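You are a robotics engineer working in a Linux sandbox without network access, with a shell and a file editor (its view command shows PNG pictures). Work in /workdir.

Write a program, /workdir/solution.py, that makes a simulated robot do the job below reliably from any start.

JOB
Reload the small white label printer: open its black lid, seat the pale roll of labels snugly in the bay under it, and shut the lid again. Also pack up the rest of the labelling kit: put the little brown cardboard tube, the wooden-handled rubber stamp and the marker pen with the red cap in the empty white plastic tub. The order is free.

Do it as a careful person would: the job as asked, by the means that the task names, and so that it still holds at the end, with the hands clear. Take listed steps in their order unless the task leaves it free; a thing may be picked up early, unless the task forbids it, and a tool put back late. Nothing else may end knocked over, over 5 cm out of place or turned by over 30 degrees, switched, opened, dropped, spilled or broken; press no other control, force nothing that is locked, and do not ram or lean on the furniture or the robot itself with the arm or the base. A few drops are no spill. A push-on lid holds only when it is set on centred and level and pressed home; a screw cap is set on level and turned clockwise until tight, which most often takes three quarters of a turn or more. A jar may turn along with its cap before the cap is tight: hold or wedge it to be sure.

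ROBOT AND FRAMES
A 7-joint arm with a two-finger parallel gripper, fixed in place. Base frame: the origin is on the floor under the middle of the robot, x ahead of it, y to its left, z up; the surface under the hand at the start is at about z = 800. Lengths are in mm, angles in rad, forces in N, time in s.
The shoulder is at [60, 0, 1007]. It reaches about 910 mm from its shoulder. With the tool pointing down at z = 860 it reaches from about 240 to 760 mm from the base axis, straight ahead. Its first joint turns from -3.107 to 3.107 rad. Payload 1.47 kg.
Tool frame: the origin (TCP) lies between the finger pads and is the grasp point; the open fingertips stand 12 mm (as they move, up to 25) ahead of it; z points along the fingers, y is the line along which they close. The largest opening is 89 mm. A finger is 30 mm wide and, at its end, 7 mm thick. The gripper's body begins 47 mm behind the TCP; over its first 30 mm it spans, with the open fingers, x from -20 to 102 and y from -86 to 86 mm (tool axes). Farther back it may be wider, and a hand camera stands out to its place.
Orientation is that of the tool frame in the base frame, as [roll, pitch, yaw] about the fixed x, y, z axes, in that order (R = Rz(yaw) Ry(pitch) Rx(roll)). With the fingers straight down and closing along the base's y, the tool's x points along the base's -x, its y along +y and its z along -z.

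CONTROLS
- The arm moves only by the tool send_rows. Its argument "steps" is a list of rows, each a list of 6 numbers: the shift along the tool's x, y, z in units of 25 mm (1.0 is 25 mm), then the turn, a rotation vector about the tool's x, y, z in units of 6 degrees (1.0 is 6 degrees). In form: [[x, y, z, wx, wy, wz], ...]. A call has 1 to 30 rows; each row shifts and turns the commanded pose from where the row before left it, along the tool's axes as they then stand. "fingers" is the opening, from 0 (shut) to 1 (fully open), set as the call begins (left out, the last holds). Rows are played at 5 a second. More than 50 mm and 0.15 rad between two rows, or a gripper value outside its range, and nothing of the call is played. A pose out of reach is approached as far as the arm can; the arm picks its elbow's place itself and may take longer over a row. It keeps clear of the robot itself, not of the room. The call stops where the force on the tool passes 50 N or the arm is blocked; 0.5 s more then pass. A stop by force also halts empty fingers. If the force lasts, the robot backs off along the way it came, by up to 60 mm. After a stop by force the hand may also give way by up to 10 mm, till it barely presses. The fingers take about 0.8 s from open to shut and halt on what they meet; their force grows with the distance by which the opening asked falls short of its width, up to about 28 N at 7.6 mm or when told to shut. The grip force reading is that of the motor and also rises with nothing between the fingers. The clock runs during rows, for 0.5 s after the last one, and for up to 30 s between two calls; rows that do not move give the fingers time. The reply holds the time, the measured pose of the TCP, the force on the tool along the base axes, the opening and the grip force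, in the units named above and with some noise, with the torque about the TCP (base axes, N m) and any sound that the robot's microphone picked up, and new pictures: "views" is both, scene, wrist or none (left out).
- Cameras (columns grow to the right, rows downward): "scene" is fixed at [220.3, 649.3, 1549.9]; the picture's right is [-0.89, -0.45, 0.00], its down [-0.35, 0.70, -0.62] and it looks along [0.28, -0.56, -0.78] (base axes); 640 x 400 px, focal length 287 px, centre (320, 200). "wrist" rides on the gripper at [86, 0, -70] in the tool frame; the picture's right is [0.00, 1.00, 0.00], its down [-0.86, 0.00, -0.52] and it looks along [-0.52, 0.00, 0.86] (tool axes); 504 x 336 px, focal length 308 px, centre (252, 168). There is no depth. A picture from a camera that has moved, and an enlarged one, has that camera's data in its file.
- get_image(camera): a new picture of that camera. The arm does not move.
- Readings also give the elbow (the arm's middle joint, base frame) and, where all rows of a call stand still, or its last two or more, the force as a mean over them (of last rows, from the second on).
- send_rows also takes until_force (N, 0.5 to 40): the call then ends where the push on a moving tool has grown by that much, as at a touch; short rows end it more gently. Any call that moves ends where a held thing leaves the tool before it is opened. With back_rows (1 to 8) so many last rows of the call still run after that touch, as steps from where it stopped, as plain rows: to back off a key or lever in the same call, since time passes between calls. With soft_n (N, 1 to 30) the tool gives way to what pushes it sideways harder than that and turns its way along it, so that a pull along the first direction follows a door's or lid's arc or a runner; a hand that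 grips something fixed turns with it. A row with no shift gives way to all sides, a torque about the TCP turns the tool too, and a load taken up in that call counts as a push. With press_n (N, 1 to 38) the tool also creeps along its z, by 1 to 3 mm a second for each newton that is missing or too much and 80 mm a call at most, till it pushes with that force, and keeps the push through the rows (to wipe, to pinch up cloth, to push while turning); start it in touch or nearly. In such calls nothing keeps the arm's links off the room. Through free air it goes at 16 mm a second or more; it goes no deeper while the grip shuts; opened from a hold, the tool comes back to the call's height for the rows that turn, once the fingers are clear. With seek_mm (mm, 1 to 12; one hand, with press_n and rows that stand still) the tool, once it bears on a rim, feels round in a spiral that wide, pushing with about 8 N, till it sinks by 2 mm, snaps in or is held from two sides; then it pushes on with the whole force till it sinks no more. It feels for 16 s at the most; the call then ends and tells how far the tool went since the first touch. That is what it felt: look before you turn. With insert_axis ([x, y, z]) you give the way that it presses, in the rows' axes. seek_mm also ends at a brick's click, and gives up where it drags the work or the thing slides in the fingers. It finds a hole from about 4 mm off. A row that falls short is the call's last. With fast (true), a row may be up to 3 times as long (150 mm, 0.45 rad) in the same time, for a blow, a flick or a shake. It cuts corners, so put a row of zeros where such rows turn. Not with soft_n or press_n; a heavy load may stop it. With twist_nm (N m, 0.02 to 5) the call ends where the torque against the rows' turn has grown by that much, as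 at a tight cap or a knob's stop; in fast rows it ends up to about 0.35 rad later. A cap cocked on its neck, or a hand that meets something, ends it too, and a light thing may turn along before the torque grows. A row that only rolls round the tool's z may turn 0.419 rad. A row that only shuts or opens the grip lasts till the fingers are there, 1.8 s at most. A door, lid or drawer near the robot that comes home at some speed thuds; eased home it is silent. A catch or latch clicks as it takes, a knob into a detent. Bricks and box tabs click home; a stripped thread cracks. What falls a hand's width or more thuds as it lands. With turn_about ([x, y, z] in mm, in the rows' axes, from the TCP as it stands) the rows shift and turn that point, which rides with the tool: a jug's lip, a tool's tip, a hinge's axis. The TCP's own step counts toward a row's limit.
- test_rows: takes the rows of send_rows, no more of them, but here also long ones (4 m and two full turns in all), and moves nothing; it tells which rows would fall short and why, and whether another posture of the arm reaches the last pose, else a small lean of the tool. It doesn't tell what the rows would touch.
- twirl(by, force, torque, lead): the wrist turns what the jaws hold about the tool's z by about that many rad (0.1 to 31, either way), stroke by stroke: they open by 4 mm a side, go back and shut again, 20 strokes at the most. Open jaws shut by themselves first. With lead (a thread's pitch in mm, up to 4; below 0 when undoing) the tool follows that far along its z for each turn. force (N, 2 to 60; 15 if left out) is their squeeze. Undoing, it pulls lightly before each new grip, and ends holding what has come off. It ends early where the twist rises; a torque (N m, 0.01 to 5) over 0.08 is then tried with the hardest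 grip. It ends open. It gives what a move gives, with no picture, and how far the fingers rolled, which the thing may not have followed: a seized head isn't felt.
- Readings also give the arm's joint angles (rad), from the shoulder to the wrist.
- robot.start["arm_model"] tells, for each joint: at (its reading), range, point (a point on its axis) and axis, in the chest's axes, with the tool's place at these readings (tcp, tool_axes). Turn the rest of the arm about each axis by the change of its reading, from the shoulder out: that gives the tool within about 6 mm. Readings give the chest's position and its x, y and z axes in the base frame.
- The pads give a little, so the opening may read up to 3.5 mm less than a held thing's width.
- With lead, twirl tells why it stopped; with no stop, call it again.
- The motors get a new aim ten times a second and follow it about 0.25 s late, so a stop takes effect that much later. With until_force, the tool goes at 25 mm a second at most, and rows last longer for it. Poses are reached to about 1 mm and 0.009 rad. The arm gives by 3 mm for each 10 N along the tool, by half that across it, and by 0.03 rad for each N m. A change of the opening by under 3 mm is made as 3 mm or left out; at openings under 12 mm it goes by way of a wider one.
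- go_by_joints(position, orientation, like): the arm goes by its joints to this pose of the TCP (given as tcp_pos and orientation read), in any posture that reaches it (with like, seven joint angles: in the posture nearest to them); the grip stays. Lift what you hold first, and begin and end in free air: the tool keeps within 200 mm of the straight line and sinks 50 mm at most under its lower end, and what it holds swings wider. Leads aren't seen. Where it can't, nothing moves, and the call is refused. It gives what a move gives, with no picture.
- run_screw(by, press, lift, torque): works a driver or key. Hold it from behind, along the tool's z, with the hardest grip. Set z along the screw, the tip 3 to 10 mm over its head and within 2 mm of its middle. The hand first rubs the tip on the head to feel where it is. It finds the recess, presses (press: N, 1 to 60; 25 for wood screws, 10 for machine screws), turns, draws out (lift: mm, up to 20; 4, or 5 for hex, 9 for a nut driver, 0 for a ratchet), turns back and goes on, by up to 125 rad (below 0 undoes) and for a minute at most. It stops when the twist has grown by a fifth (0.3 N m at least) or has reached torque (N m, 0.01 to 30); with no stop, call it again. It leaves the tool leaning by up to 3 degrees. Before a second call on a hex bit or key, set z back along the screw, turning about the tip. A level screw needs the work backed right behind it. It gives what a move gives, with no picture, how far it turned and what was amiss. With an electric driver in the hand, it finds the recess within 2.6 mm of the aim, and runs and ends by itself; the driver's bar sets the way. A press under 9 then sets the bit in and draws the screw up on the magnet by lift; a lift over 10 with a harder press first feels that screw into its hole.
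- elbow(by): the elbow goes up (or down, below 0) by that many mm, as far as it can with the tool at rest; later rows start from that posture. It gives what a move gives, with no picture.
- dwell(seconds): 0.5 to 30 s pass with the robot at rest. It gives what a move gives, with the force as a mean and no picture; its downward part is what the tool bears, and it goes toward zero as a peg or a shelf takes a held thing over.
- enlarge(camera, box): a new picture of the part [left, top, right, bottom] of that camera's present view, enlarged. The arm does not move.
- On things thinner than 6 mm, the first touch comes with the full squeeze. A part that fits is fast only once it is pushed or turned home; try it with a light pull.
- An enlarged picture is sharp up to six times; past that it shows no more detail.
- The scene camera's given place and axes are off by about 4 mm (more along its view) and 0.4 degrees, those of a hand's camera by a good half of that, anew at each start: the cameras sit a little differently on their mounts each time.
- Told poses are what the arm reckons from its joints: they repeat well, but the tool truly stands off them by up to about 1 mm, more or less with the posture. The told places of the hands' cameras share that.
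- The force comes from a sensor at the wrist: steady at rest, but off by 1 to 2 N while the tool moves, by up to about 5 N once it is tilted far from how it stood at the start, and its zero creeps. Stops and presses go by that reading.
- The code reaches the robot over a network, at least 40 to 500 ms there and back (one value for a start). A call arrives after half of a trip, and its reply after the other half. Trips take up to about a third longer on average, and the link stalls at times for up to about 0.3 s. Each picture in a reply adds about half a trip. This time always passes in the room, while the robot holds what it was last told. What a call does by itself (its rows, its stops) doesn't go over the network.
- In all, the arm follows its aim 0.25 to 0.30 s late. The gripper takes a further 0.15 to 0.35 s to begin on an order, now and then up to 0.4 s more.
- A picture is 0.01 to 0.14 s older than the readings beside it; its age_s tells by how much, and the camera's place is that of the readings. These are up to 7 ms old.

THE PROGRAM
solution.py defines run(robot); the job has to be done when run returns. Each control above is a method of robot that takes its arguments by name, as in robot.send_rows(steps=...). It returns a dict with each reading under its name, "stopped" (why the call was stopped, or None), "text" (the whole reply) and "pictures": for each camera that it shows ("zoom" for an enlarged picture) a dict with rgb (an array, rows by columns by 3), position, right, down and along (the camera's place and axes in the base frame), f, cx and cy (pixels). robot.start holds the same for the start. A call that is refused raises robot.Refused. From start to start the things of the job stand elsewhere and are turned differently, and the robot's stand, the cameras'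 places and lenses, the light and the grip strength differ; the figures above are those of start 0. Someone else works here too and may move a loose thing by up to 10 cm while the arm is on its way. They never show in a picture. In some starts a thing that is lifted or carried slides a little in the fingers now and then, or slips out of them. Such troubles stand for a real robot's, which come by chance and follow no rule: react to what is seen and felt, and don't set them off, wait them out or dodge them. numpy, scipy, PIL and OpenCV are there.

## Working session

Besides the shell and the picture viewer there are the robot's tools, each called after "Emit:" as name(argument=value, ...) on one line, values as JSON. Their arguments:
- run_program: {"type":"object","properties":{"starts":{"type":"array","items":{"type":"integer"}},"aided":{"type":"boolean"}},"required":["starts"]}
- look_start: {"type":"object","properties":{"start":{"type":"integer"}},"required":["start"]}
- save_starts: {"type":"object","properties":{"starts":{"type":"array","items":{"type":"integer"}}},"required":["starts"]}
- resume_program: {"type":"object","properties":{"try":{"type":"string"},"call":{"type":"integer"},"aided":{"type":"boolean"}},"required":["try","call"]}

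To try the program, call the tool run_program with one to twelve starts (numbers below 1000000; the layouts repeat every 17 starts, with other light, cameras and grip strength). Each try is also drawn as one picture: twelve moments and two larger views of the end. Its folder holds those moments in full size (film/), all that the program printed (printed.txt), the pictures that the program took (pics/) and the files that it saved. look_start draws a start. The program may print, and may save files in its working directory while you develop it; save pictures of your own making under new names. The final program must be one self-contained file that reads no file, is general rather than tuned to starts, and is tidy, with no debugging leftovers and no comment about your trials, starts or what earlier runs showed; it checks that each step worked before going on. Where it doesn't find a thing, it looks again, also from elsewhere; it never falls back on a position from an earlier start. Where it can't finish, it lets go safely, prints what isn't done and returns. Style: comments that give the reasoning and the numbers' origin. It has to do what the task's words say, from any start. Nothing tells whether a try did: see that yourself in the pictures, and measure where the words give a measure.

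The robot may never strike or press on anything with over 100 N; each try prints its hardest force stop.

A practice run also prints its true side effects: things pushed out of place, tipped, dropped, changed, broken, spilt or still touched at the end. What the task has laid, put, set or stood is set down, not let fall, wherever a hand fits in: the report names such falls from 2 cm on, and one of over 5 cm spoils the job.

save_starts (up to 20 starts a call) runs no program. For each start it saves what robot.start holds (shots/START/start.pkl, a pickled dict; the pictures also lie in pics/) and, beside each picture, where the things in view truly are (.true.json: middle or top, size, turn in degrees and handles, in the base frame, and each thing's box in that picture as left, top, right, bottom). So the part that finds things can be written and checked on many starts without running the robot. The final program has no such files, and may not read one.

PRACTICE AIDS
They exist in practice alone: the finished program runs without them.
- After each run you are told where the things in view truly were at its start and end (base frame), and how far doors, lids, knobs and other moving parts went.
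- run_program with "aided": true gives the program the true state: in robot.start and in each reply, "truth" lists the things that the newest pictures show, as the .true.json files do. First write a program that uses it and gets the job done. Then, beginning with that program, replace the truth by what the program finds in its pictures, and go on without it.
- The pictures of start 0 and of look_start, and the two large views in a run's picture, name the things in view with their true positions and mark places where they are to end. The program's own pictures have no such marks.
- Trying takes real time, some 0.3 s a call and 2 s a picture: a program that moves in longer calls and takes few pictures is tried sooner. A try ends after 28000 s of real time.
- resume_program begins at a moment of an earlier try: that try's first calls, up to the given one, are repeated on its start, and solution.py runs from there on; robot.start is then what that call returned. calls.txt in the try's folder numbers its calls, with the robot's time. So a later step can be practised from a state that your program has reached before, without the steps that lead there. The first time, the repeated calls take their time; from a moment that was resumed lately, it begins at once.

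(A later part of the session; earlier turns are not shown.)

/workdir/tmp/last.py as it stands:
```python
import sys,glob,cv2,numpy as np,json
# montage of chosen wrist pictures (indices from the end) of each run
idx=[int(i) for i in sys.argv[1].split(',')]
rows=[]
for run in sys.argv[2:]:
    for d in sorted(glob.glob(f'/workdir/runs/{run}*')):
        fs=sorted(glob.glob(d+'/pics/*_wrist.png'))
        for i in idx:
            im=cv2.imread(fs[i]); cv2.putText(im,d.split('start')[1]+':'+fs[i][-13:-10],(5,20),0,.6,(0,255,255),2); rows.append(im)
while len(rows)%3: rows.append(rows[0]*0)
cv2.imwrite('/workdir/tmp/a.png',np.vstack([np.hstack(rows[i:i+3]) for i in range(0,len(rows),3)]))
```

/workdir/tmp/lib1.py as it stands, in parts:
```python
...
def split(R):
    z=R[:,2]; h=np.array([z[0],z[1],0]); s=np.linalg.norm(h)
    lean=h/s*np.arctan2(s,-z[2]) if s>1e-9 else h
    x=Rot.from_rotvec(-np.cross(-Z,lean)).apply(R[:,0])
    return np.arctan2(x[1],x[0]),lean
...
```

View /workdir/tmp/a.png

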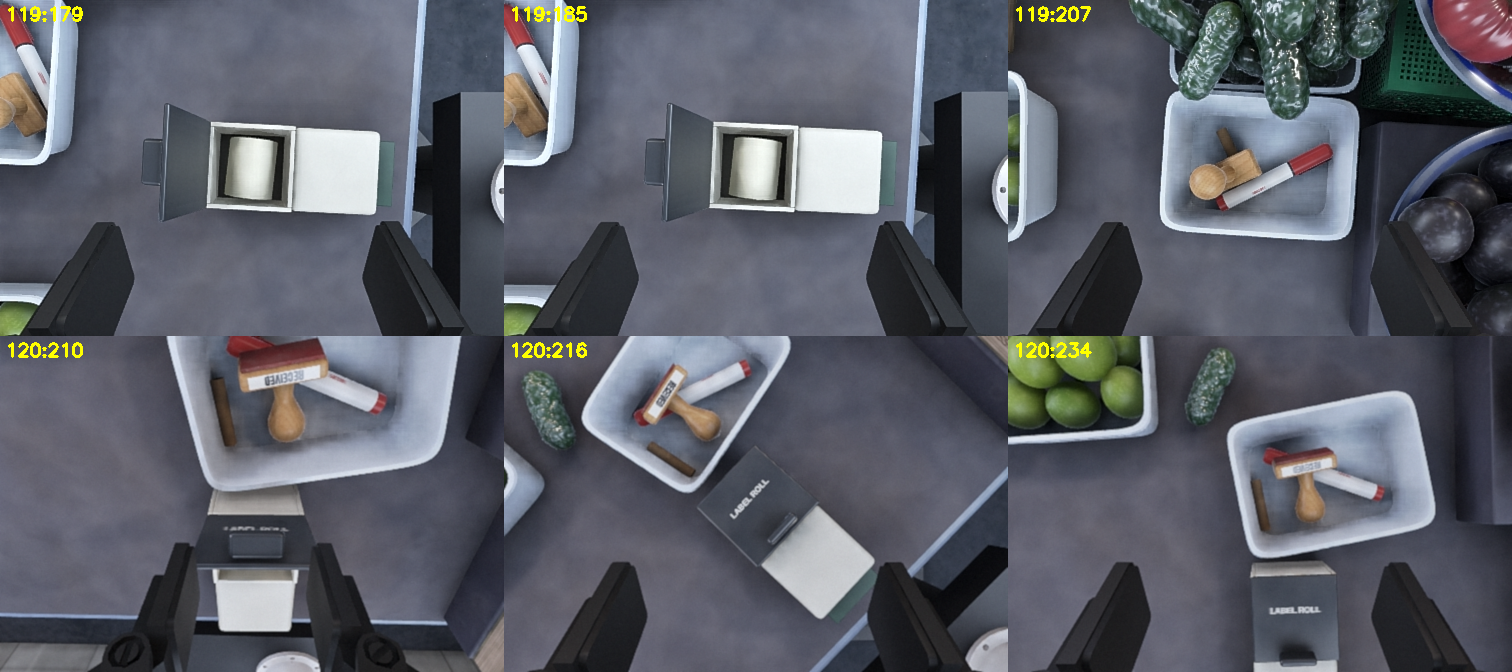

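Emit:
run_program(starts=[121,122,123,124,125,126,127,128])

```text
start 121: the program ran to its end; ended at 382 s after 185 calls; force stops 0; side effects: none; picture: runs/031_start121/film.png
truly, at the start (base frame, mm): label roll lid middle [475.0, -25.0, 876.0], turned to -0.0 degrees (shut 0.0, open 105.0); label roll middle [591.0, 136.0, 824.0], turned -57.0 degrees; spent roll core middle [768.0, 27.0, 806.0], turned 24.0 degrees; empty white tub middle [725.0, -133.0, 830.0], turned 83.0 degrees; rubber stamp middle [496.0, 180.0, 839.0], turned -5.0 degrees; marker pen middle [519.0, 249.0, 809.0], turned -1.0 degrees; lime middle [727.0, 230.0, 831.0], turned 94.0 degrees; lime middle [716.0, 178.0, 828.0], turned -148.0 degrees; lime middle [754.0, 194.0, 853.0], turned -56.0 degrees; avocado middle [729.0, 349.0, 835.0], turned -14.0 degrees; label printer middle [426.0, -20.0, 836.0], turned -97.0 degrees; lime middle [755.0, 145.0, 856.0], turned -176.0 degrees; lime middle [721.0, 119.0, 829.0], turned 166.0 degrees; lime tub middle [749.0, 175.0, 835.0], turned 86.0 degrees; avocado middle [773.0, 385.0, 859.0], turned 63.0 degrees; lime middle [782.0, 231.0, 831.0], turned 157.0 degrees
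truly, at the end (base frame, mm): label roll lid middle [476.0, -27.0, 876.0], turned to -0.0 degrees (shut 0.0, open 105.0); spent roll core middle [698.0, -184.0, 810.0], turned -52.0 degrees; empty white tub middle [725.0, -133.0, 830.0], turned 84.0 degrees; rubber stamp middle [739.0, -95.0, 843.0], turned -50.0 degrees; marker pen middle [725.0, -146.0, 813.0], turned -67.0 degrees; label printer middle [427.0, -21.0, 836.0], turned -97.0 degrees; avocado middle [587.0, -271.0, 942.0], turned -144.0 degrees; avocado middle [627.0, -275.0, 977.0], turned 74.0 degrees; avocado middle [549.0, -315.0, 953.0], turned 115.0 degrees; avocado middle [640.0, -255.0, 921.0], turned 106.0 degrees; avocado middle [678.0, -241.0, 955.0], turned 84.0 degrees; avocado middle [664.0, -290.0, 958.0], turned 75.0 degrees; avocado middle [607.0, -336.0, 955.0], turned 95.0 degrees; deep enamel bowl middle [635.0, -322.0, 898.0], turned 83.0 degrees; lettuce middle [391.0, -392.0, 920.0], turned 83.0 degrees; lime middle [721.0, 119.0, 829.0], turned 166.0 degrees
truly, parts that move: label roll lid turns from 0 (shut) to 105 (open) degrees: -0 at the start, -0 to 101.2 on the way, -0 at the end; water mister trigger turns from 0 (shut) to 20 (open) degrees: -0 at the start, -0 to -0 on the way, -0 at the end
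Trouble: the pen is not where it was
Done.

start 122: the program ran to its end; ended at 341 s after 173 calls; force stops 0; side effects: none; picture: runs/031_start122/film.png
truly, at the start (base frame, mm): label roll lid middle [471.0, -12.0, 876.0], turned to -0.0 degrees (shut 0.0, open 105.0); label roll middle [591.0, 214.0, 824.0], turned 123.0 degrees; spent roll core middle [483.0, 123.0, 806.0], turned -85.0 degrees; empty white tub middle [634.0, -67.0, 830.0], turned -16.0 degrees; rubber stamp middle [389.0, 329.0, 839.0], turned -112.0 degrees; marker pen middle [580.0, 337.0, 809.0], turned 17.0 degrees; avocado middle [546.0, -302.0, 953.0], turned 115.0 degrees; lettuce middle [388.0, -379.0, 920.0], turned 84.0 degrees; avocado middle [583.0, -257.0, 942.0], turned -144.0 degrees; avocado middle [624.0, -262.0, 977.0], turned 74.0 degrees; avocado middle [604.0, -322.0, 955.0], turned 95.0 degrees; avocado middle [574.0, -310.0, 905.0], turned -85.0 degrees; avocado middle [661.0, -276.0, 958.0], turned 75.0 degrees; avocado middle [636.0, -241.0, 921.0], turned 106.0 degrees; avocado middle [631.0, -379.0, 950.0], turned 103.0 degrees; avocado middle [611.0, -357.0, 899.0], turned 90.0 degrees
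truly, at the end (base frame, mm): label roll lid middle [470.0, -17.0, 876.0], turned to -0.0 degrees (shut 0.0, open 105.0); spent roll core middle [680.0, -67.0, 810.0], turned 104.0 degrees; empty white tub middle [634.0, -67.0, 830.0], turned -16.0 degrees; rubber stamp middle [628.0, -50.0, 843.0], turned 149.0 degrees; marker pen middle [632.0, -84.0, 812.0], turned -31.0 degrees; label printer middle [421.0, -10.0, 836.0], turned -98.0 degrees; avocado middle [624.0, -262.0, 977.0], turned 74.0 degrees; avocado middle [636.0, -241.0, 921.0], turned 106.0 degrees; avocado middle [675.0, -227.0, 955.0], turned 85.0 degrees; avocado middle [661.0, -276.0, 958.0], turned 75.0 degrees; deep enamel bowl middle [631.0, -309.0, 898.0], turned 84.0 degrees; lettuce middle [388.0, -379.0, 920.0], turned 84.0 degrees; dark cucumber middle [690.0, -193.0, 817.0], turned 28.0 degrees; lime middle [717.0, 134.0, 829.0], turned 167.0 degrees; lime middle [751.0, 159.0, 856.0], turned -175.0 degrees; dark cucumber middle [821.0, -133.0, 897.0], turned 176.0 degrees
truly, parts that move: label roll lid turns from 0 (shut) to 105 (open) degrees: -0 at the start, -0 to 100.3 on the way, -0 at the end; water mister trigger turns from 0 (shut) to 20 (open) degrees: -0 at the start, -0 to -0 on the way, -0 at the end
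Done.

start 123: the program ran to its end; ended at 395 s after 185 calls; force stops 0; side effects: none; picture: runs/031_start123/film.png
truly, at the start (base frame, mm): label roll lid middle [525.0, 95.0, 876.0], turned to -0.0 degrees (shut 0.0, open 105.0); label roll middle [485.0, 183.0, 824.0], turned 170.0 degrees; label roll bay top [529.0, 95.0, 814.0], turned -89.0 degrees; spent roll core middle [622.0, 171.0, 806.0], turned 38.0 degrees; empty white tub middle [787.0, 21.0, 830.0], turned 91.0 degrees; rubber stamp middle [400.0, 191.0, 839.0], turned -178.0 degrees; marker pen middle [434.0, 347.0, 809.0], turned 22.0 degrees; label printer middle [476.0, 95.0, 836.0], turned -89.0 degrees
truly, at the end (base frame, mm): label roll lid middle [524.0, 92.0, 876.0], turned to -0.0 degrees (shut 0.0, open 105.0); label roll bay top [528.0, 92.0, 814.0], turned -90.0 degrees; spent roll core middle [802.0, 81.0, 810.0], turned -30.0 degrees; empty white tub middle [787.0, 22.0, 830.0], turned 91.0 degrees; rubber stamp middle [794.0, 78.0, 826.0], turned 118.0 degrees; marker pen middle [775.0, 10.0, 812.0], turned -55.0 degrees; label printer middle [475.0, 92.0, 836.0], turned -90.0 degrees; avocado middle [668.0, -133.0, 942.0], turned -137.0 degrees; avocado middle [709.0, -133.0, 977.0], turned 81.0 degrees; avocado middle [637.0, -183.0, 953.0], turned 123.0 degrees; avocado middle [718.0, -111.0, 921.0], turned 113.0 degrees; avocado middle [755.0, -92.0, 955.0], turned 92.0 degrees; avocado middle [747.0, -143.0, 958.0], turned 82.0 degrees; avocado middle [697.0, -196.0, 955.0], turned 102.0 degrees; deep enamel bowl middle [722.0, -179.0, 898.0], turned 91.0 degrees; lettuce middle [490.0, -279.0, 920.0], turned 91.0 degrees
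truly, parts that move: label roll lid turns from 0 (shut) to 105 (open) degrees: -0 at the start, -0 to 100.6 on the way, -0 at the end
Trouble: the fingers missed the tube
Done.

start 124: the program ran to its end; ended at 388 s after 173 calls; force stops 0; side effects: none; picture: runs/031_start124/film.png
truly, at the start (base frame, mm): label roll lid middle [518.0, 114.0, 876.0], turned to -0.0 degrees (shut 0.0, open 105.0); label roll middle [480.0, 288.0, 824.0], turned 101.0 degrees; spent roll core middle [607.0, 205.0, 806.0], turned 53.0 degrees; empty white tub middle [681.0, 86.0, 830.0], turned 1.0 degrees; rubber stamp middle [437.0, 476.0, 839.0], turned -33.0 degrees; marker pen middle [354.0, 539.0, 809.0], turned -66.0 degrees; label printer middle [469.0, 109.0, 836.0], turned -84.0 degrees; lime middle [729.0, 307.0, 829.0], turned 179.0 degrees; lime middle [711.0, 364.0, 828.0], turned -136.0 degrees; lime middle [756.0, 339.0, 856.0], turned -164.0 degrees; lime middle [745.0, 387.0, 853.0], turned -44.0 degrees; lime middle [710.0, 417.0, 831.0], turned 107.0 degrees; lime tub middle [744.0, 367.0, 835.0], turned 99.0 degrees; lime middle [779.0, 316.0, 823.0], turned 152.0 degrees; lime middle [773.0, 368.0, 824.0], turned 103.0 degrees; avocado middle [679.0, -102.0, 942.0], turned -132.0 degrees
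truly, at the end (base frame, mm): label roll lid middle [518.0, 118.0, 876.0], turned to -0.0 degrees (shut 0.0, open 105.0); spent roll core middle [721.0, 116.0, 810.0], turned 16.0 degrees; empty white tub middle [681.0, 86.0, 830.0], turned 1.0 degrees; rubber stamp middle [642.0, 62.0, 843.0], turned 0.0 degrees; marker pen middle [683.0, 87.0, 813.0], turned 165.0 degrees; label printer middle [469.0, 112.0, 836.0], turned -84.0 degrees; avocado middle [762.0, -54.0, 955.0], turned 97.0 degrees; lime middle [729.0, 307.0, 829.0], turned 179.0 degrees; avocado middle [759.0, -105.0, 958.0], turned 87.0 degrees; lime middle [711.0, 364.0, 828.0], turned -136.0 degrees; lime middle [756.0, 339.0, 856.0], turned -164.0 degrees; lime middle [745.0, 387.0, 853.0], turned -44.0 degrees; lime tub middle [744.0, 367.0, 835.0], turned 99.0 degrees; deep enamel bowl middle [737.0, -143.0, 898.0], turned 96.0 degrees; lime middle [710.0, 417.0, 831.0], turned 107.0 degrees; lettuce middle [513.0, -262.0, 920.0], turned 96.0 degrees
truly, parts that move: label roll lid turns from 0 (shut) to 105 (open) degrees: -0 at the start, -0 to 100.9 on the way, -0 at the end; water mister trigger turns from 0 (shut) to 20 (open) degrees: -0 at the start, -0 to -0 on the way, -0 at the end
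Done.

start 125: the program ran to its end; ended at 342 s after 173 calls; force stops 0; side effects: none; picture: runs/031_start125/film.png
truly, at the start (base frame, mm): label roll lid middle [458.0, 125.0, 876.0], turned to -0.0 degrees (shut 0.0, open 105.0); label roll middle [330.0, 291.0, 824.0], turned -62.0 degrees; spent roll core middle [519.0, 289.0, 806.0], turned -108.0 degrees; empty white tub middle [727.0, 78.0, 830.0], turned 97.0 degrees; rubber stamp middle [271.0, 420.0, 839.0], turned 163.0 degrees; marker pen middle [488.0, 364.0, 809.0], turned 16.0 degrees; label printer middle [410.0, 119.0, 836.0], turned -83.0 degrees; lime middle [646.0, 379.0, 828.0], turned -135.0 degrees; lime middle [665.0, 323.0, 829.0], turned 180.0 degrees; lime middle [692.0, 355.0, 856.0], turned -162.0 degrees; lime middle [644.0, 431.0, 831.0], turned 108.0 degrees; lime middle [680.0, 403.0, 853.0], turned -43.0 degrees
truly, at the end (base frame, mm): label roll lid middle [458.0, 126.0, 876.0], turned to -0.0 degrees (shut 0.0, open 105.0); spent roll core middle [732.0, 116.0, 810.0], turned -157.0 degrees; empty white tub middle [728.0, 78.0, 830.0], turned 97.0 degrees; rubber stamp middle [716.0, 129.0, 851.0], turned 114.0 degrees; marker pen middle [713.0, 63.0, 812.0], turned -53.0 degrees; label printer middle [410.0, 120.0, 836.0], turned -83.0 degrees; avocado middle [665.0, -83.0, 977.0], turned 87.0 degrees; avocado middle [672.0, -61.0, 921.0], turned 119.0 degrees; avocado middle [707.0, -38.0, 955.0], turned 98.0 degrees; lime middle [665.0, 323.0, 829.0], turned 180.0 degrees; avocado middle [704.0, -89.0, 958.0], turned 88.0 degrees; lime middle [692.0, 355.0, 856.0], turned -162.0 degrees; lime middle [646.0, 379.0, 828.0], turned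 -135.0 degrees; lime middle [680.0, 403.0, 853.0], turned -43.0 degrees; deep enamel bowl middle [683.0, -127.0, 898.0], turned 97.0 degrees; lime tub middle [679.0, 383.0, 835.0], turned 100.0 degrees
truly, parts that move: label roll lid turns from 0 (shut) to 105 (open) degrees: -0 at the start, -0 to 102.6 on the way, -0 at the end; water mister trigger turns from 0 (shut) to 20 (open) degrees: -0 at the start, -0 to -0 on the way, -0 at the end
Done.

start 126: the program ran to its end; ended at 351 s after 179 calls; force stops 0; side effects: none; picture: runs/031_start126/film.png
truly, at the start (base frame, mm): label roll lid middle [526.0, 75.0, 876.0], turned to -0.0 degrees (shut 0.0, open 105.0); label roll middle [521.0, 269.0, 824.0], turned -162.0 degrees; spent roll core middle [627.0, 370.0, 806.0], turned -127.0 degrees; empty white tub middle [700.0, 83.0, 830.0], turned -90.0 degrees; rubber stamp middle [516.0, 541.0, 839.0], turned -146.0 degrees; marker pen middle [408.0, 364.0, 809.0], turned 164.0 degrees; label printer middle [477.0, 72.0, 836.0], turned -86.0 degrees
truly, at the end (base frame, mm): label roll lid middle [526.0, 75.0, 876.0], turned to -0.0 degrees (shut 0.0, open 105.0); spent roll core middle [678.0, 142.0, 810.0], turned -150.0 degrees; empty white tub middle [700.0, 84.0, 830.0], turned -90.0 degrees; rubber stamp middle [717.0, 43.0, 843.0], turned -119.0 degrees; marker pen middle [699.0, 76.0, 813.0], turned -119.0 degrees; label printer middle [477.0, 71.0, 836.0], turned -86.0 degrees; dark cucumber middle [624.0, 32.0, 818.0], turned -88.0 degrees; avocado middle [680.0, -146.0, 942.0], turned -134.0 degrees; avocado middle [720.0, -144.0, 977.0], turned 84.0 degrees; avocado middle [651.0, -197.0,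 953.0], turned 125.0 degrees; avocado middle [765.0, -101.0, 955.0], turned 95.0 degrees; avocado middle [760.0, -152.0, 958.0], turned 85.0 degrees; avocado middle [679.0, -200.0, 905.0], turned -75.0 degrees; avocado middle [712.0, -208.0, 955.0], turned 105.0 degrees; deep enamel bowl middle [736.0, -189.0, 898.0], turned 94.0 degrees; lettuce middle [508.0, -300.0, 920.0], turned 94.0 degrees
truly, parts that move: label roll lid turns from 0 (shut) to 105 (open) degrees: -0 at the start, -0 to 102 on the way, -0 at the end; water mister trigger turns from 0 (shut) to 20 (open) degrees: -0 at the start, -0 to -0 on the way, -0 at the end
Done.

start 127: the program ran to its end; ended at 324 s after 172 calls; force stops 0; side effects: none; picture: runs/031_start127/film.png
truly, at the start (base frame, mm): label roll lid middle [448.0, 102.0, 876.0], turned to -0.0 degrees (shut 0.0, open 105.0); label roll middle [392.0, 434.0, 824.0], turned -85.0 degrees; spent roll core middle [458.0, 182.0, 806.0], turned 16.0 degrees; empty white tub middle [635.0, 128.0, 830.0], turned -105.0 degrees; rubber stamp middle [280.0, 195.0, 839.0], turned -104.0 degrees; marker pen middle [413.0, 364.0, 809.0], turned 171.0 degrees; lime middle [639.0, 406.0, 831.0], turned 107.0 degrees; lime middle [640.0, 353.0, 828.0], turned -136.0 degrees; lime middle [674.0, 377.0, 853.0], turned -44.0 degrees; avocado middle [616.0, 522.0, 835.0], turned -1.0 degrees; label printer middle [399.0, 97.0, 836.0], turned -84.0 degrees; lime middle [685.0, 329.0, 856.0], turned -163.0 degrees; lime middle [658.0, 296.0, 829.0], turned 179.0 degrees; water mister trigger middle [328.0, 732.0, 980.0], turned to -0.0 degrees (shut 0.0, open 20.0); lime tub middle [673.0, 356.0, 835.0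], turned 99.0 degrees; avocado middle [651.0, 566.0, 859.0], turned 76.0 degrees
truly, at the end (base frame, mm): label roll lid middle [449.0, 101.0, 876.0], turned to -0.0 degrees (shut 0.0, open 105.0); spent roll core middle [658.0, 154.0, 810.0], turned 106.0 degrees; empty white tub middle [635.0, 128.0, 830.0], turned -105.0 degrees; rubber stamp middle [611.0, 93.0, 843.0], turned -75.0 degrees; marker pen middle [632.0, 119.0, 813.0], turned -75.0 degrees; label printer middle [400.0, 96.0, 836.0], turned -84.0 degrees; dark cucumber middle [522.0, 81.0, 816.0], turned -60.0 degrees; avocado middle [583.0, -165.0, 953.0], turned 128.0 degrees; lime middle [658.0, 296.0, 829.0], turned 179.0 degrees; lime middle [685.0, 329.0, 856.0], turned -163.0 degrees; lime middle [640.0, 353.0, 828.0], turned -136.0 degrees; lime middle [674.0, 377.0, 853.0], turned -44.0 degrees; deep enamel bowl middle [668.0, -154.0, 898.0], turned 96.0 degrees; lime tub middle [673.0, 356.0, 835.0], turned 99.0 degrees; lime middle [639.0, 406.0, 831.0], turned 107.0 degrees; lettuce middle [445.0, -274.0, 920.0], turned 96.0 degrees
truly, parts that move: label roll lid turns from 0 (shut) to 105 (open) degrees: -0 at the start, -0 to 102 on the way, -0 at the end; water mister trigger turns from 0 (shut) to 20 (open) degrees: -0 at the start, -0 to -0 on the way, -0 at the end
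Done.

start 128: the program ran to its end; ended at 341 s after 170 calls; force stops 0; side effects: none; picture: runs/031_start128/film.png
truly, at the start (base frame, mm): label roll lid middle [484.0, 56.0, 876.0], turned to -0.0 degrees (shut 0.0, open 105.0); label roll middle [362.0, 240.0, 824.0], turned -88.0 degrees; spent roll core middle [505.0, -44.0, 806.0], turned -98.0 degrees; empty white tub middle [638.0, 25.0, 830.0], turned 6.0 degrees; rubber stamp middle [472.0, 447.0, 839.0], turned 72.0 degrees; marker pen middle [504.0, 194.0, 809.0], turned 85.0 degrees; label printer middle [434.0, 56.0, 836.0], turned -90.0 degrees; avocado middle [625.0, -174.0, 942.0], turned -137.0 degrees; avocado middle [593.0, -222.0, 953.0], turned 122.0 degrees; avocado middle [666.0, -173.0, 977.0], turned 81.0 degrees; lettuce middle [446.0, -318.0, 920.0], turned 90.0 degrees; avocado middle [676.0, -152.0, 921.0], turned 113.0 degrees; avocado middle [712.0, -133.0, 955.0], turned 91.0 degrees; avocado middle [654.0, -236.0, 955.0], turned 102.0 degrees; avocado middle [704.0, -183.0, 958.0], turned 82.0 degrees
truly, at the end (base frame, mm): label roll lid middle [485.0, 55.0, 876.0], turned to 0.0 degrees (shut 0.0, open 105.0); spent roll core middle [577.0, -3.0, 810.0], turned 112.0 degrees; empty white tub middle [639.0, 25.0, 830.0], turned 6.0 degrees; rubber stamp middle [620.0, 7.0, 843.0], turned -24.0 degrees; marker pen middle [654.0, 27.0, 813.0], turned -23.0 degrees; label printer middle [435.0, 55.0, 836.0], turned -90.0 degrees; lime middle [711.0, 230.0, 829.0], turned 173.0 degrees; lime middle [741.0, 260.0, 856.0], turned -169.0 degrees; lime middle [699.0, 288.0, 828.0], turned -141.0 degrees; lime middle [734.0, 308.0, 853.0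], turned -49.0 degrees; lime tub middle [732.0, 288.0, 835.0], turned 93.0 degrees; lime middle [702.0, 340.0, 831.0], turned 102.0 degrees; lettuce middle [446.0, -318.0, 920.0], turned 90.0 degrees; dark cucumber middle [846.0, -22.0, 897.0], turned -177.0 degrees; dark cucumber middle [857.0, 42.0, 856.0], turned 71.0 degrees
truly, parts that move: label roll lid turns from 0 (shut) to 105 (open) degrees: -0 at the start, -0 to 100.7 on the way, 0 at the end; water mister trigger turns from 0 (shut) to 20 (open) degrees: -0 at the start, -0 to -0 on the way, -0 at the end
Done.
```

```bash
cd /workdir && cat > tmp/ends.py <<'E'
import sys,glob,cv2,numpy as np
# per run: bay with roll (7th from last) and tub (2nd from last), cropped
tiles=[]
for run in sys.argv[1:]:
    for d in sorted(glob.glob(f'/workdir/runs/{run}*')):
        fs=sorted(glob.glob(d+'/pics/*_wrist.png'))
        a=cv2.resize(cv2.imread(fs[-7])[88:248,172:332],(250,250),interpolation=cv2.INTER_CUBIC)
        b=cv2.imread(fs[-2])[43:293,127:377]
        im=np.hstack([a,b]); cv2.putText(im,d.split('start')[1],(5,20),0,.6,(0,255,255),2); tiles.append(im)
while len(tiles)%3: tiles.append(tiles[0]*0)
cv2.imwrite('/workdir/tmp/a.png',np.vstack([np.hstack(tiles[i:i+3]) for i in range(0,len(tiles),3)]))
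E
python tmp/ends.py 031
```

```text
(no output)
```

View /workdir/tmp/a.png

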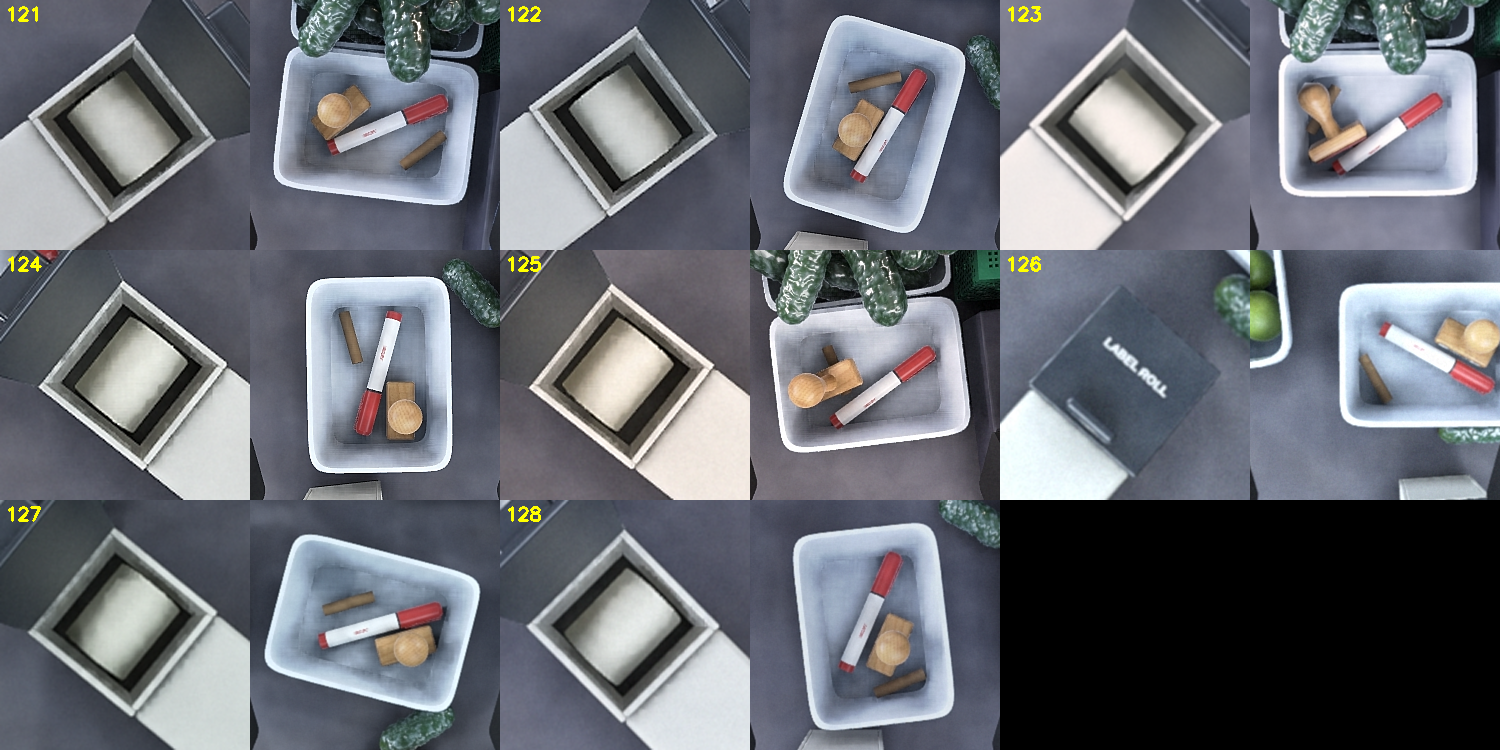

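```bash
cd /workdir && python tmp/last.py -9,-5,-4,-3,-2,-1 031_start126 && cp tmp/a.png tmp/b.png && python tmp/last.py 29,30,31,32,33,34 031_start123 && python -c "
import cv2,numpy as np
cv2.imwrite('/workdir/tmp/a.png',cv2.resize(np.vstack([cv2.imread('/workdir/tmp/b.png'),cv2.imread('/workdir/tmp/a.png')]),None,fx=.8,fy=.8,interpolation=cv2.INTER_AREA))"
```

```text
(no output)
```

View /workdir/tmp/a.png

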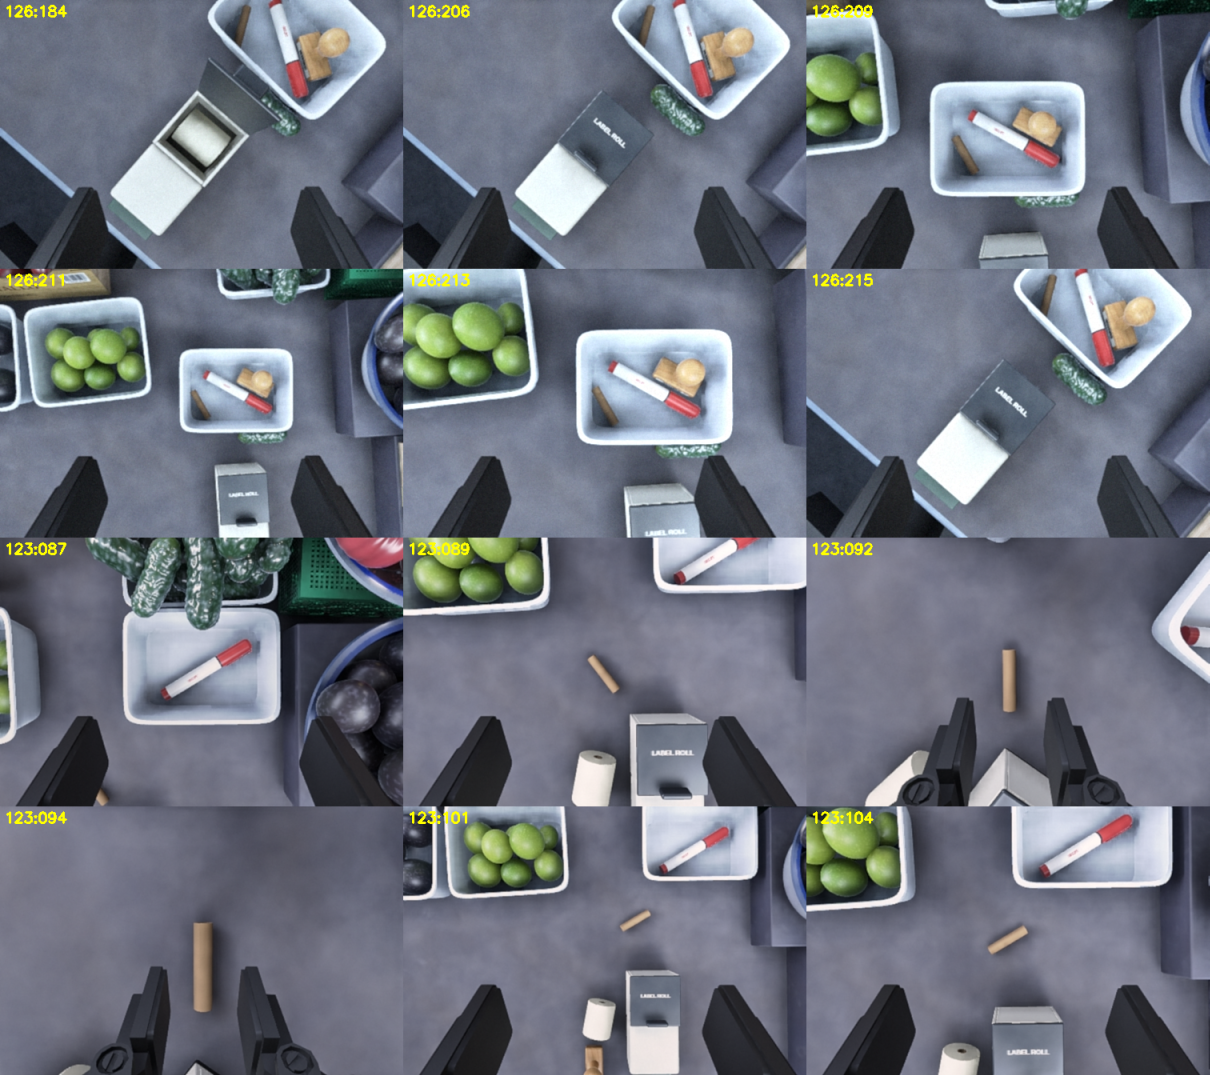

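Emit:
run_program(starts=[129,130,131,132,133,134,135])

```text
start 129: the program ran to its end; ended at 409 s after 184 calls; force stops 0; side effects: none; picture: runs/032_start129/film.png
truly, at the start (base frame, mm): label roll lid middle [501.0, 76.0, 876.0], turned to -0.0 degrees (shut 0.0, open 105.0); label roll middle [359.0, 310.0, 824.0], turned 25.0 degrees; spent roll core middle [522.0, -10.0, 806.0], turned -18.0 degrees; empty white tub middle [762.0, -2.0, 830.0], turned 90.0 degrees; rubber stamp middle [541.0, 244.0, 839.0], turned -137.0 degrees; marker pen middle [498.0, 413.0, 809.0], turned 55.0 degrees; avocado middle [610.0, -204.0, 953.0], turned 122.0 degrees; lettuce middle [461.0, -298.0, 920.0], turned 90.0 degrees; avocado middle [641.0, -155.0, 942.0], turned -138.0 degrees; avocado middle [682.0, -155.0, 977.0], turned 80.0 degrees; label printer middle [452.0, 76.0, 836.0], turned -90.0 degrees; avocado middle [670.0, -218.0, 955.0], turned 101.0 degrees; avocado middle [638.0, -208.0, 905.0], turned -78.0 degrees; avocado middle [692.0, -134.0, 921.0], turned 113.0 degrees; avocado middle [729.0, -115.0, 955.0], turned 91.0 degrees; avocado middle [721.0, -165.0, 958.0], turned 81.0 degrees
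truly, at the end (base frame, mm): label roll lid middle [502.0, 78.0, 876.0], turned to -0.0 degrees (shut 0.0, open 105.0); spent roll core middle [786.0, 48.0, 810.0], turned 135.0 degrees; empty white tub middle [763.0, -2.0, 830.0], turned 90.0 degrees; rubber stamp middle [738.0, -39.0, 843.0], turned 105.0 degrees; marker pen middle [764.0, -14.0, 813.0], turned -60.0 degrees; label printer middle [453.0, 78.0, 836.0], turned -90.0 degrees; avocado middle [641.0, -155.0, 942.0], turned -138.0 degrees; avocado middle [682.0, -155.0, 977.0], turned 80.0 degrees; avocado middle [692.0, -134.0, 921.0], turned 113.0 degrees; avocado middle [729.0, -115.0, 955.0], turned 91.0 degrees; avocado middle [610.0, -204.0, 953.0], turned 122.0 degrees; lime middle [730.0, 248.0, 829.0], turned 173.0 degrees; avocado middle [721.0, -165.0, 958.0], turned 81.0 degrees; avocado middle [638.0, -208.0, 905.0], turned -78.0 degrees; lime middle [718.0, 306.0, 828.0], turned -142.0 degrees; lime middle [760.0, 277.0, 856.0], turned -169.0 degrees
truly, parts that move: label roll lid turns from 0 (shut) to 105 (open) degrees: -0 at the start, -0 to 102.5 on the way, -0 at the end
Trouble: the roll has been moved
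Done.

start 130: the program ran to its end; ended at 675 s after 336 calls; force stops 0; side effects: none; picture: runs/032_start130/film.png
truly, at the start (base frame, mm): label roll lid middle [506.0, 82.0, 876.0], turned to -0.0 degrees (shut 0.0, open 105.0); label roll middle [497.0, 173.0, 824.0], turned -14.0 degrees; spent roll core middle [527.0, 285.0, 806.0], turned 102.0 degrees; empty white tub middle [673.0, 63.0, 830.0], turned -117.0 degrees; rubber stamp middle [367.0, 479.0, 839.0], turned 120.0 degrees; marker pen middle [496.0, 546.0, 809.0], turned 89.0 degrees; water mister trigger middle [437.0, 720.0, 980.0], turned to -0.0 degrees (shut 0.0, open 20.0)
truly, at the end (base frame, mm): label roll lid middle [507.0, 81.0, 876.0], turned to -0.0 degrees (shut 0.0, open 105.0); spent roll core middle [694.0, 117.0, 810.0], turned -1.0 degrees; empty white tub middle [680.0, 59.0, 830.0], turned -123.0 degrees; rubber stamp middle [720.0, 186.0, 822.0], turned -13.0 degrees; marker pen middle [693.0, 52.0, 812.0], turned 44.0 degrees; label printer middle [458.0, 80.0, 836.0], turned -89.0 degrees; dark cucumber middle [575.0, 70.0, 818.0], turned -107.0 degrees; avocado middle [651.0, -145.0, 942.0], turned -136.0 degrees; avocado middle [692.0, -145.0, 977.0], turned 81.0 degrees; avocado middle [701.0, -123.0, 921.0], turned 114.0 degrees; avocado middle [737.0, -104.0, 955.0], turned 92.0 degrees; avocado middle [620.0, -195.0, 953.0], turned 123.0 degrees; lime middle [730.0, 265.0, 829.0], turned 171.0 degrees; avocado middle [730.0, -154.0, 958.0], turned 83.0 degrees; lime middle [707.0, 320.0, 828.0], turned -146.0 degrees; avocado middle [680.0, -208.0, 955.0], turned 103.0 degrees
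truly, parts that move: label roll lid turns from 0 (shut) to 105 (open) degrees: -0 at the start, -0 to 100.5 on the way, -0 at the end; water mister trigger turns from 0 (shut) to 20 (open) degrees: -0 at the start, -0 to -0 on the way, -0 at the end
topped in row 1: the force on the tool changed by as much as was asked; the commanded pose now lies on the row's line, as far along as the tool got
Trouble: a move ended early: stopped in row 1: the force on the tool changed by as much as was asked; the commanded pose now lies on the row's line, as far along as the tool got
Trouble: a move ended early: stopped in row 1: the force on the tool changed by as much as was asked; the commanded pose now lies on the row's line, as far along as the tool got
Trouble: a move ended early: stopped in row 1: the force on the tool changed by as much as was asked; the commanded pose now lies on the row's line, as far along as the tool got
Trouble: a move ended early: stopped in row 1: the force on the tool changed by as much as was asked; the commanded pose now lies on the row's line, as far along as the tool got
Trouble: a move ended early: stopped in row 1: the force on the tool changed by as much as was asked; the commanded pose now lies on the row's line, as far along as the tool got
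Trouble: a move ended early: stopped in row 1: the force on the tool changed by as much as was asked; the commanded pose now lies on the row's line, as far along as the tool got
Trouble: a move ended early: stopped in row 1: the force on the tool changed by as much as was asked; the commanded pose now lies on the row's line, as far along as the tool got
Trouble: a move ended early: stopped in row 1: the force on the tool changed by as much as was asked; the commanded pose now lies on the row's line, as far along as the tool got
Trouble: a move ended early: stopped in row 1: the force on the tool changed by as much as was asked; the commanded pose now lies on the row's line, as far along as the tool got
Trouble: a move ended early: stopped in row 1: the force on the tool changed by as much as was asked; the commanded pose now lies on the row's line, as far along as the tool got
Trouble: a move ended early: stopped in row 1: the force on the tool changed by as much as was asked; the commanded pose now lies on the row's line, as far along as the tool got
Trouble: a move ended early: stopped in row 1: the force on the tool changed by as much as was asked; the commanded pose now lies on the row's line, as far along as the tool got
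Trouble: a move ended early: stopped in row 1: the force on the tool changed by as much as was asked; the commanded pose now lies on the row's line, as far along as the tool got
Not done: the stamp is not in the tub

start 131: the program ran to its end; ended at 374 s after 174 calls; force stops 0; side effects: none; picture: runs/032_start131/film.png
truly, at the start (base frame, mm): label roll lid middle [495.0, 3.0, 876.0], turned to -0.0 degrees (shut 0.0, open 105.0); label roll middle [441.0, 108.0, 824.0], turned 132.0 degrees; spent roll core middle [625.0, 321.0, 806.0], turned 100.0 degrees; empty white tub middle [652.0, -10.0, 830.0], turned 116.0 degrees; rubber stamp middle [347.0, 248.0, 839.0], turned 69.0 degrees; marker pen middle [561.0, 424.0, 809.0], turned 64.0 degrees; avocado middle [582.0, -284.0, 953.0], turned 118.0 degrees; lettuce middle [426.0, -367.0, 920.0], turned 86.0 degrees; avocado middle [617.0, -237.0, 942.0], turned -142.0 degrees; avocado middle [658.0, -241.0, 977.0], turned 76.0 degrees; avocado middle [640.0, -302.0, 955.0], turned 97.0 degrees; avocado middle [609.0, -291.0, 905.0], turned -82.0 degrees; label printer middle [446.0, 7.0, 836.0], turned -94.0 degrees; avocado middle [669.0, -220.0, 921.0], turned 108.0 degrees; avocado middle [695.0, -254.0, 958.0], turned 77.0 degrees; avocado middle [707.0, -204.0, 955.0], turned 87.0 degrees
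truly, at the end (base frame, mm): label roll lid middle [495.0, 2.0, 876.0], turned to 0.0 degrees (shut 0.0, open 105.0); spent roll core middle [679.0, -31.0, 810.0], turned 86.0 degrees; empty white tub middle [652.0, -10.0, 830.0], turned 116.0 degrees; rubber stamp middle [625.0, 10.0, 843.0], turned 86.0 degrees; marker pen middle [652.0, -11.0, 813.0], turned -93.0 degrees; label printer middle [446.0, 6.0, 836.0], turned -94.0 degrees; avocado middle [617.0, -237.0, 942.0], turned -142.0 degrees; avocado middle [658.0, -241.0, 977.0], turned 76.0 degrees; avocado middle [669.0, -220.0, 921.0], turned 108.0 degrees; avocado middle [707.0, -204.0, 955.0], turned 87.0 degrees; dark cucumber middle [714.0, 110.0, 817.0], turned 178.0 degrees; avocado middle [582.0, -284.0, 953.0], turned 118.0 degrees; lime middle [735.0, 158.0, 829.0], turned 169.0 degrees; avocado middle [695.0, -254.0, 958.0], turned 77.0 degrees; avocado middle [640.0, -302.0, 955.0], turned 97.0 degrees; lime middle [768.0, 185.0, 856.0], turned -173.0 degrees
truly, parts that move: label roll lid turns from 0 (shut) to 105 (open) degrees: -0 at the start, -0 to 104.2 on the way, 0 at the end; water mister trigger turns from 0 (shut) to 20 (open) degrees: -0 at the start, -0 to -0 on the way, -0 at the end
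Done.

start 132: the program ran to its end; ended at 333 s after 171 calls; force stops 0; side effects: none; picture: runs/032_start132/film.png
truly, at the start (base frame, mm): label roll lid middle [499.0, 7.0, 876.0], turned to -0.0 degrees (shut 0.0, open 105.0); label roll middle [493.0, 248.0, 824.0], turned 96.0 degrees; spent roll core middle [663.0, 75.0, 806.0], turned -57.0 degrees; empty white tub middle [762.0, -63.0, 830.0], turned 92.0 degrees; rubber stamp middle [451.0, 319.0, 839.0], turned 165.0 degrees; marker pen middle [401.0, 152.0, 809.0], turned -5.0 degrees; label printer middle [449.0, 6.0, 836.0], turned -88.0 degrees
truly, at the end (base frame, mm): label roll lid middle [499.0, 8.0, 876.0], turned to -0.0 degrees (shut 0.0, open 105.0); spent roll core middle [769.0, -11.0, 810.0], turned 150.0 degrees; empty white tub middle [762.0, -63.0, 830.0], turned 92.0 degrees; rubber stamp middle [735.0, -93.0, 843.0], turned 108.0 degrees; marker pen middle [760.0, -64.0, 813.0], turned -59.0 degrees; label printer middle [450.0, 6.0, 836.0], turned -88.0 degrees; avocado middle [615.0, -269.0, 953.0], turned 124.0 degrees; lime middle [722.0, 186.0, 829.0], turned 175.0 degrees; lime middle [752.0, 216.0, 856.0], turned -167.0 degrees; lime middle [708.0, 243.0, 828.0], turned -140.0 degrees; deep enamel bowl middle [700.0, -264.0, 898.0], turned 92.0 degrees; lime middle [743.0, 265.0, 853.0], turned -48.0 degrees; lime tub middle [741.0, 245.0, 835.0], turned 95.0 degrees; dark cucumber middle [853.0, -12.0, 885.0], turned 151.0 degrees; lime middle [711.0, 296.0, 831.0], turned 103.0 degrees; lettuce middle [469.0, -368.0, 920.0], turned 92.0 degrees
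truly, parts that move: label roll lid turns from 0 (shut) to 105 (open) degrees: -0 at the start, -0 to 102.1 on the way, -0 at the end; water mister trigger turns from 0 (shut) to 20 (open) degrees: -0 at the start, -0 to -0 on the way, -0 at the end
Done.

start 133: the program ran to its end; ended at 364 s after 187 calls; force stops 0; side effects: none; picture: runs/032_start133/film.png
truly, at the start (base frame, mm): label roll lid middle [467.0, 63.0, 876.0], turned to -0.0 degrees (shut 0.0, open 105.0); label roll middle [461.0, 190.0, 824.0], turned -27.0 degrees; spent roll core middle [362.0, 339.0, 806.0], turned 17.0 degrees; empty white tub middle [645.0, -22.0, 830.0], turned 177.0 degrees; rubber stamp middle [381.0, 435.0, 839.0], turned -37.0 degrees; marker pen middle [334.0, 257.0, 809.0], turned -137.0 degrees; label printer middle [418.0, 66.0, 836.0], turned -93.0 degrees; avocado middle [594.0, -175.0, 942.0], turned -141.0 degrees; avocado middle [559.0, -222.0, 953.0], turned 119.0 degrees; avocado middle [635.0, -177.0, 977.0], turned 77.0 degrees; dark cucumber middle [552.0, 106.0, 817.0], turned -130.0 degrees; avocado middle [646.0, -156.0, 921.0], turned 109.0 degrees; avocado middle [683.0, -140.0, 955.0], turned 88.0 degrees; lettuce middle [406.0, -308.0, 920.0], turned 87.0 degrees; avocado middle [619.0, -239.0, 955.0], turned 98.0 degrees; avocado middle [587.0, -228.0, 905.0], turned -81.0 degrees
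truly, at the end (base frame, mm): label roll lid middle [467.0, 61.0, 876.0], turned to -0.0 degrees (shut 0.0, open 105.0); spent roll core middle [604.0, 2.0, 810.0], turned 26.0 degrees; empty white tub middle [646.0, -22.0, 830.0], turned 177.0 degrees; rubber stamp middle [637.0, -6.0, 843.0], turned 26.0 degrees; marker pen middle [656.0, -23.0, 813.0], turned -152.0 degrees; label printer middle [418.0, 64.0, 836.0], turned -94.0 degrees; dark cucumber middle [552.0, 106.0, 817.0], turned -130.0 degrees; avocado middle [594.0, -175.0, 942.0], turned -141.0 degrees; avocado middle [635.0, -177.0, 977.0], turned 77.0 degrees; avocado middle [646.0, -156.0, 921.0], turned 109.0 degrees; avocado middle [683.0, -140.0, 955.0], turned 88.0 degrees; avocado middle [559.0, -222.0, 953.0], turned 119.0 degrees; lime middle [704.0, 223.0, 829.0], turned 170.0 degrees; avocado middle [673.0, -189.0, 958.0], turned 78.0 degrees; avocado middle [587.0, -228.0, 905.0], turned -81.0 degrees; avocado middle [619.0, -239.0, 955.0], turned 98.0 degrees
truly, parts that move: label roll lid turns from 0 (shut) to 105 (open) degrees: -0 at the start, -0 to 102.6 on the way, -0 at the end; water mister trigger turns from 0 (shut) to 20 (open) degrees: -0 at the start, -0 to -0 on the way, -0 at the end
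Trouble: the pen is not where it was
Done.

start 134: the program ran to its end; ended at 335 s after 180 calls; force stops 0; side effects: none; picture: runs/032_start134/film.png
truly, at the start (base frame, mm): label roll lid middle [465.0, 47.0, 876.0], turned to -0.0 degrees (shut 0.0, open 105.0); label roll middle [396.0, 248.0, 824.0], turned 175.0 degrees; label roll bay top [469.0, 47.0, 814.0], turned -87.0 degrees; spent roll core middle [489.0, 126.0, 806.0], turned -17.0 degrees; empty white tub middle [659.0, 29.0, 830.0], turned 115.0 degrees; rubber stamp middle [333.0, 454.0, 839.0], turned 69.0 degrees; marker pen middle [487.0, 434.0, 809.0], turned 167.0 degrees; lettuce middle [444.0, -329.0, 920.0], turned 93.0 degrees; avocado middle [588.0, -227.0, 953.0], turned 125.0 degrees; avocado middle [617.0, -176.0, 942.0], turned -135.0 degrees; avocado middle [648.0, -238.0, 955.0], turned 104.0 degrees; avocado middle [658.0, -174.0, 977.0], turned 83.0 degrees; avocado middle [616.0, -230.0, 905.0], turned -75.0 degrees; avocado middle [684.0, -289.0, 951.0], turned 113.0 degrees; avocado middle [697.0, -182.0, 958.0], turned 84.0 degrees; avocado middle [667.0, -152.0, 921.0], turned 116.0 degrees
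truly, at the end (base frame, mm): label roll lid middle [466.0, 49.0, 876.0], turned to -0.0 degrees (shut 0.0, open 105.0); spent roll core middle [634.0, 50.0, 810.0], turned -95.0 degrees; empty white tub middle [660.0, 29.0, 830.0], turned 115.0 degrees; rubber stamp middle [692.0, -2.0, 843.0], turned 86.0 degrees; marker pen middle [663.0, 22.0, 813.0], turned -95.0 degrees; label printer middle [417.0, 46.0, 836.0], turned -86.0 degrees; avocado middle [658.0, -174.0, 977.0], turned 83.0 degrees; avocado middle [667.0, -152.0, 921.0], turned 116.0 degrees; avocado middle [702.0, -132.0, 955.0], turned 94.0 degrees; lime middle [684.0, 231.0, 829.0], turned 176.0 degrees; avocado middle [697.0, -182.0, 958.0], turned 84.0 degrees; dark cucumber middle [725.0, 164.0, 816.0], turned 169.0 degrees; lime middle [669.0, 288.0, 828.0], turned -139.0 degrees; lime middle [713.0, 262.0, 856.0], turned -166.0 degrees; avocado middle [648.0, -238.0, 955.0], turned 104.0 degrees; lime middle [704.0, 310.0, 853.0], turned -46.0 degrees
truly, parts that move: label roll lid turns from 0 (shut) to 105 (open) degrees: -0 at the start, -0 to 101.9 on the way, -0 at the end; water mister trigger turns from 0 (shut) to 20 (open) degrees: -0 at the start, -0 to -0 on the way, -0 at the end
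Done.

start 135: the program ran to its end; ended at 448 s after 229 calls; force stops 0; side effects: none; picture: runs/032_start135/film.png
truly, at the start (base frame, mm): label roll lid middle [535.0, -8.0, 876.0], turned to -0.0 degrees (shut 0.0, open 105.0); label roll middle [487.0, 215.0, 824.0], turned 101.0 degrees; spent roll core middle [588.0, 248.0, 806.0], turned 81.0 degrees; empty white tub middle [710.0, -57.0, 830.0], turned -70.0 degrees; rubber stamp middle [451.0, 87.0, 839.0], turned 140.0 degrees; marker pen middle [466.0, 417.0, 809.0], turned -33.0 degrees; lettuce middle [455.0, -376.0, 920.0], turned 84.0 degrees; avocado middle [612.0, -298.0, 953.0], turned 116.0 degrees; avocado middle [649.0, -253.0, 942.0], turned -144.0 degrees; avocado middle [690.0, -257.0, 977.0], turned 74.0 degrees; avocado middle [670.0, -318.0, 955.0], turned 95.0 degrees; avocado middle [640.0, -305.0, 905.0], turned -84.0 degrees; label printer middle [486.0, -3.0, 836.0], turned -96.0 degrees; avocado middle [702.0, -237.0, 921.0], turned 106.0 degrees; avocado middle [727.0, -271.0, 958.0], turned 75.0 degrees; avocado middle [741.0, -222.0, 955.0], turned 85.0 degrees
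truly, at the end (base frame, mm): label roll lid middle [535.0, -7.0, 876.0], turned to -0.0 degrees (shut 0.0, open 105.0); spent roll core middle [705.0, 7.0, 810.0], turned -160.0 degrees; empty white tub middle [710.0, -58.0, 830.0], turned -70.0 degrees; rubber stamp middle [706.0, -72.0, 834.0], turned -120.0 degrees; marker pen middle [714.0, -67.0, 813.0], turned -40.0 degrees; label printer middle [487.0, -2.0, 836.0], turned -96.0 degrees; avocado middle [649.0, -253.0, 942.0], turned -144.0 degrees; avocado middle [690.0, -257.0, 977.0], turned 74.0 degrees; dark cucumber middle [633.0, -186.0, 816.0], turned -13.0 degrees; avocado middle [702.0, -237.0, 921.0], turned 106.0 degrees; avocado middle [741.0, -222.0, 955.0], turned 85.0 degrees; avocado middle [727.0, -271.0, 958.0], turned 75.0 degrees; avocado middle [670.0, -318.0, 955.0], turned 95.0 degrees; deep enamel bowl middle [698.0, -304.0, 898.0], turned 84.0 degrees; lettuce middle [455.0, -376.0, 920.0], turned 84.0 degrees; avocado middle [737.0, -325.0, 946.0], turned 68.0 degrees
truly, parts that move: label roll lid turns from 0 (shut) to 105 (open) degrees: -0 at the start, -0 to 102.9 on the way, -0 at the end; water mister trigger turns from 0 (shut) to 20 (open) degrees: -0 at the start, -0 to -0 on the way, -0 at the end
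Trouble: the tube is not where it was
Trouble: the stamp slipped out
Trouble: the stamp slipped out
Done.
```

```bash
cd /workdir && cut -c1-90 runs/032_start130/printed.txt | uniq -c; ls runs/032_start130/pics/*wrist.png | wc -l; python tmp/last.py 37,38,39,40,41,42,43,44,45,46,47,50 032_start130 && python -c "
import cv2,numpy as np
cv2.imwrite('/workdir/tmp/a.png',cv2.resize(cv2.imread('/workdir/tmp/a.png'),None,fx=.9,fy=.9,interpolation=cv2.INTER_AREA))"
```

```text
      2 Trouble: the stamp slipped out
     14 Trouble: a move ended early: stopped in row 1: the force on the tool changed by as much as
      1 Not done: the stamp is not in the tub
123
```

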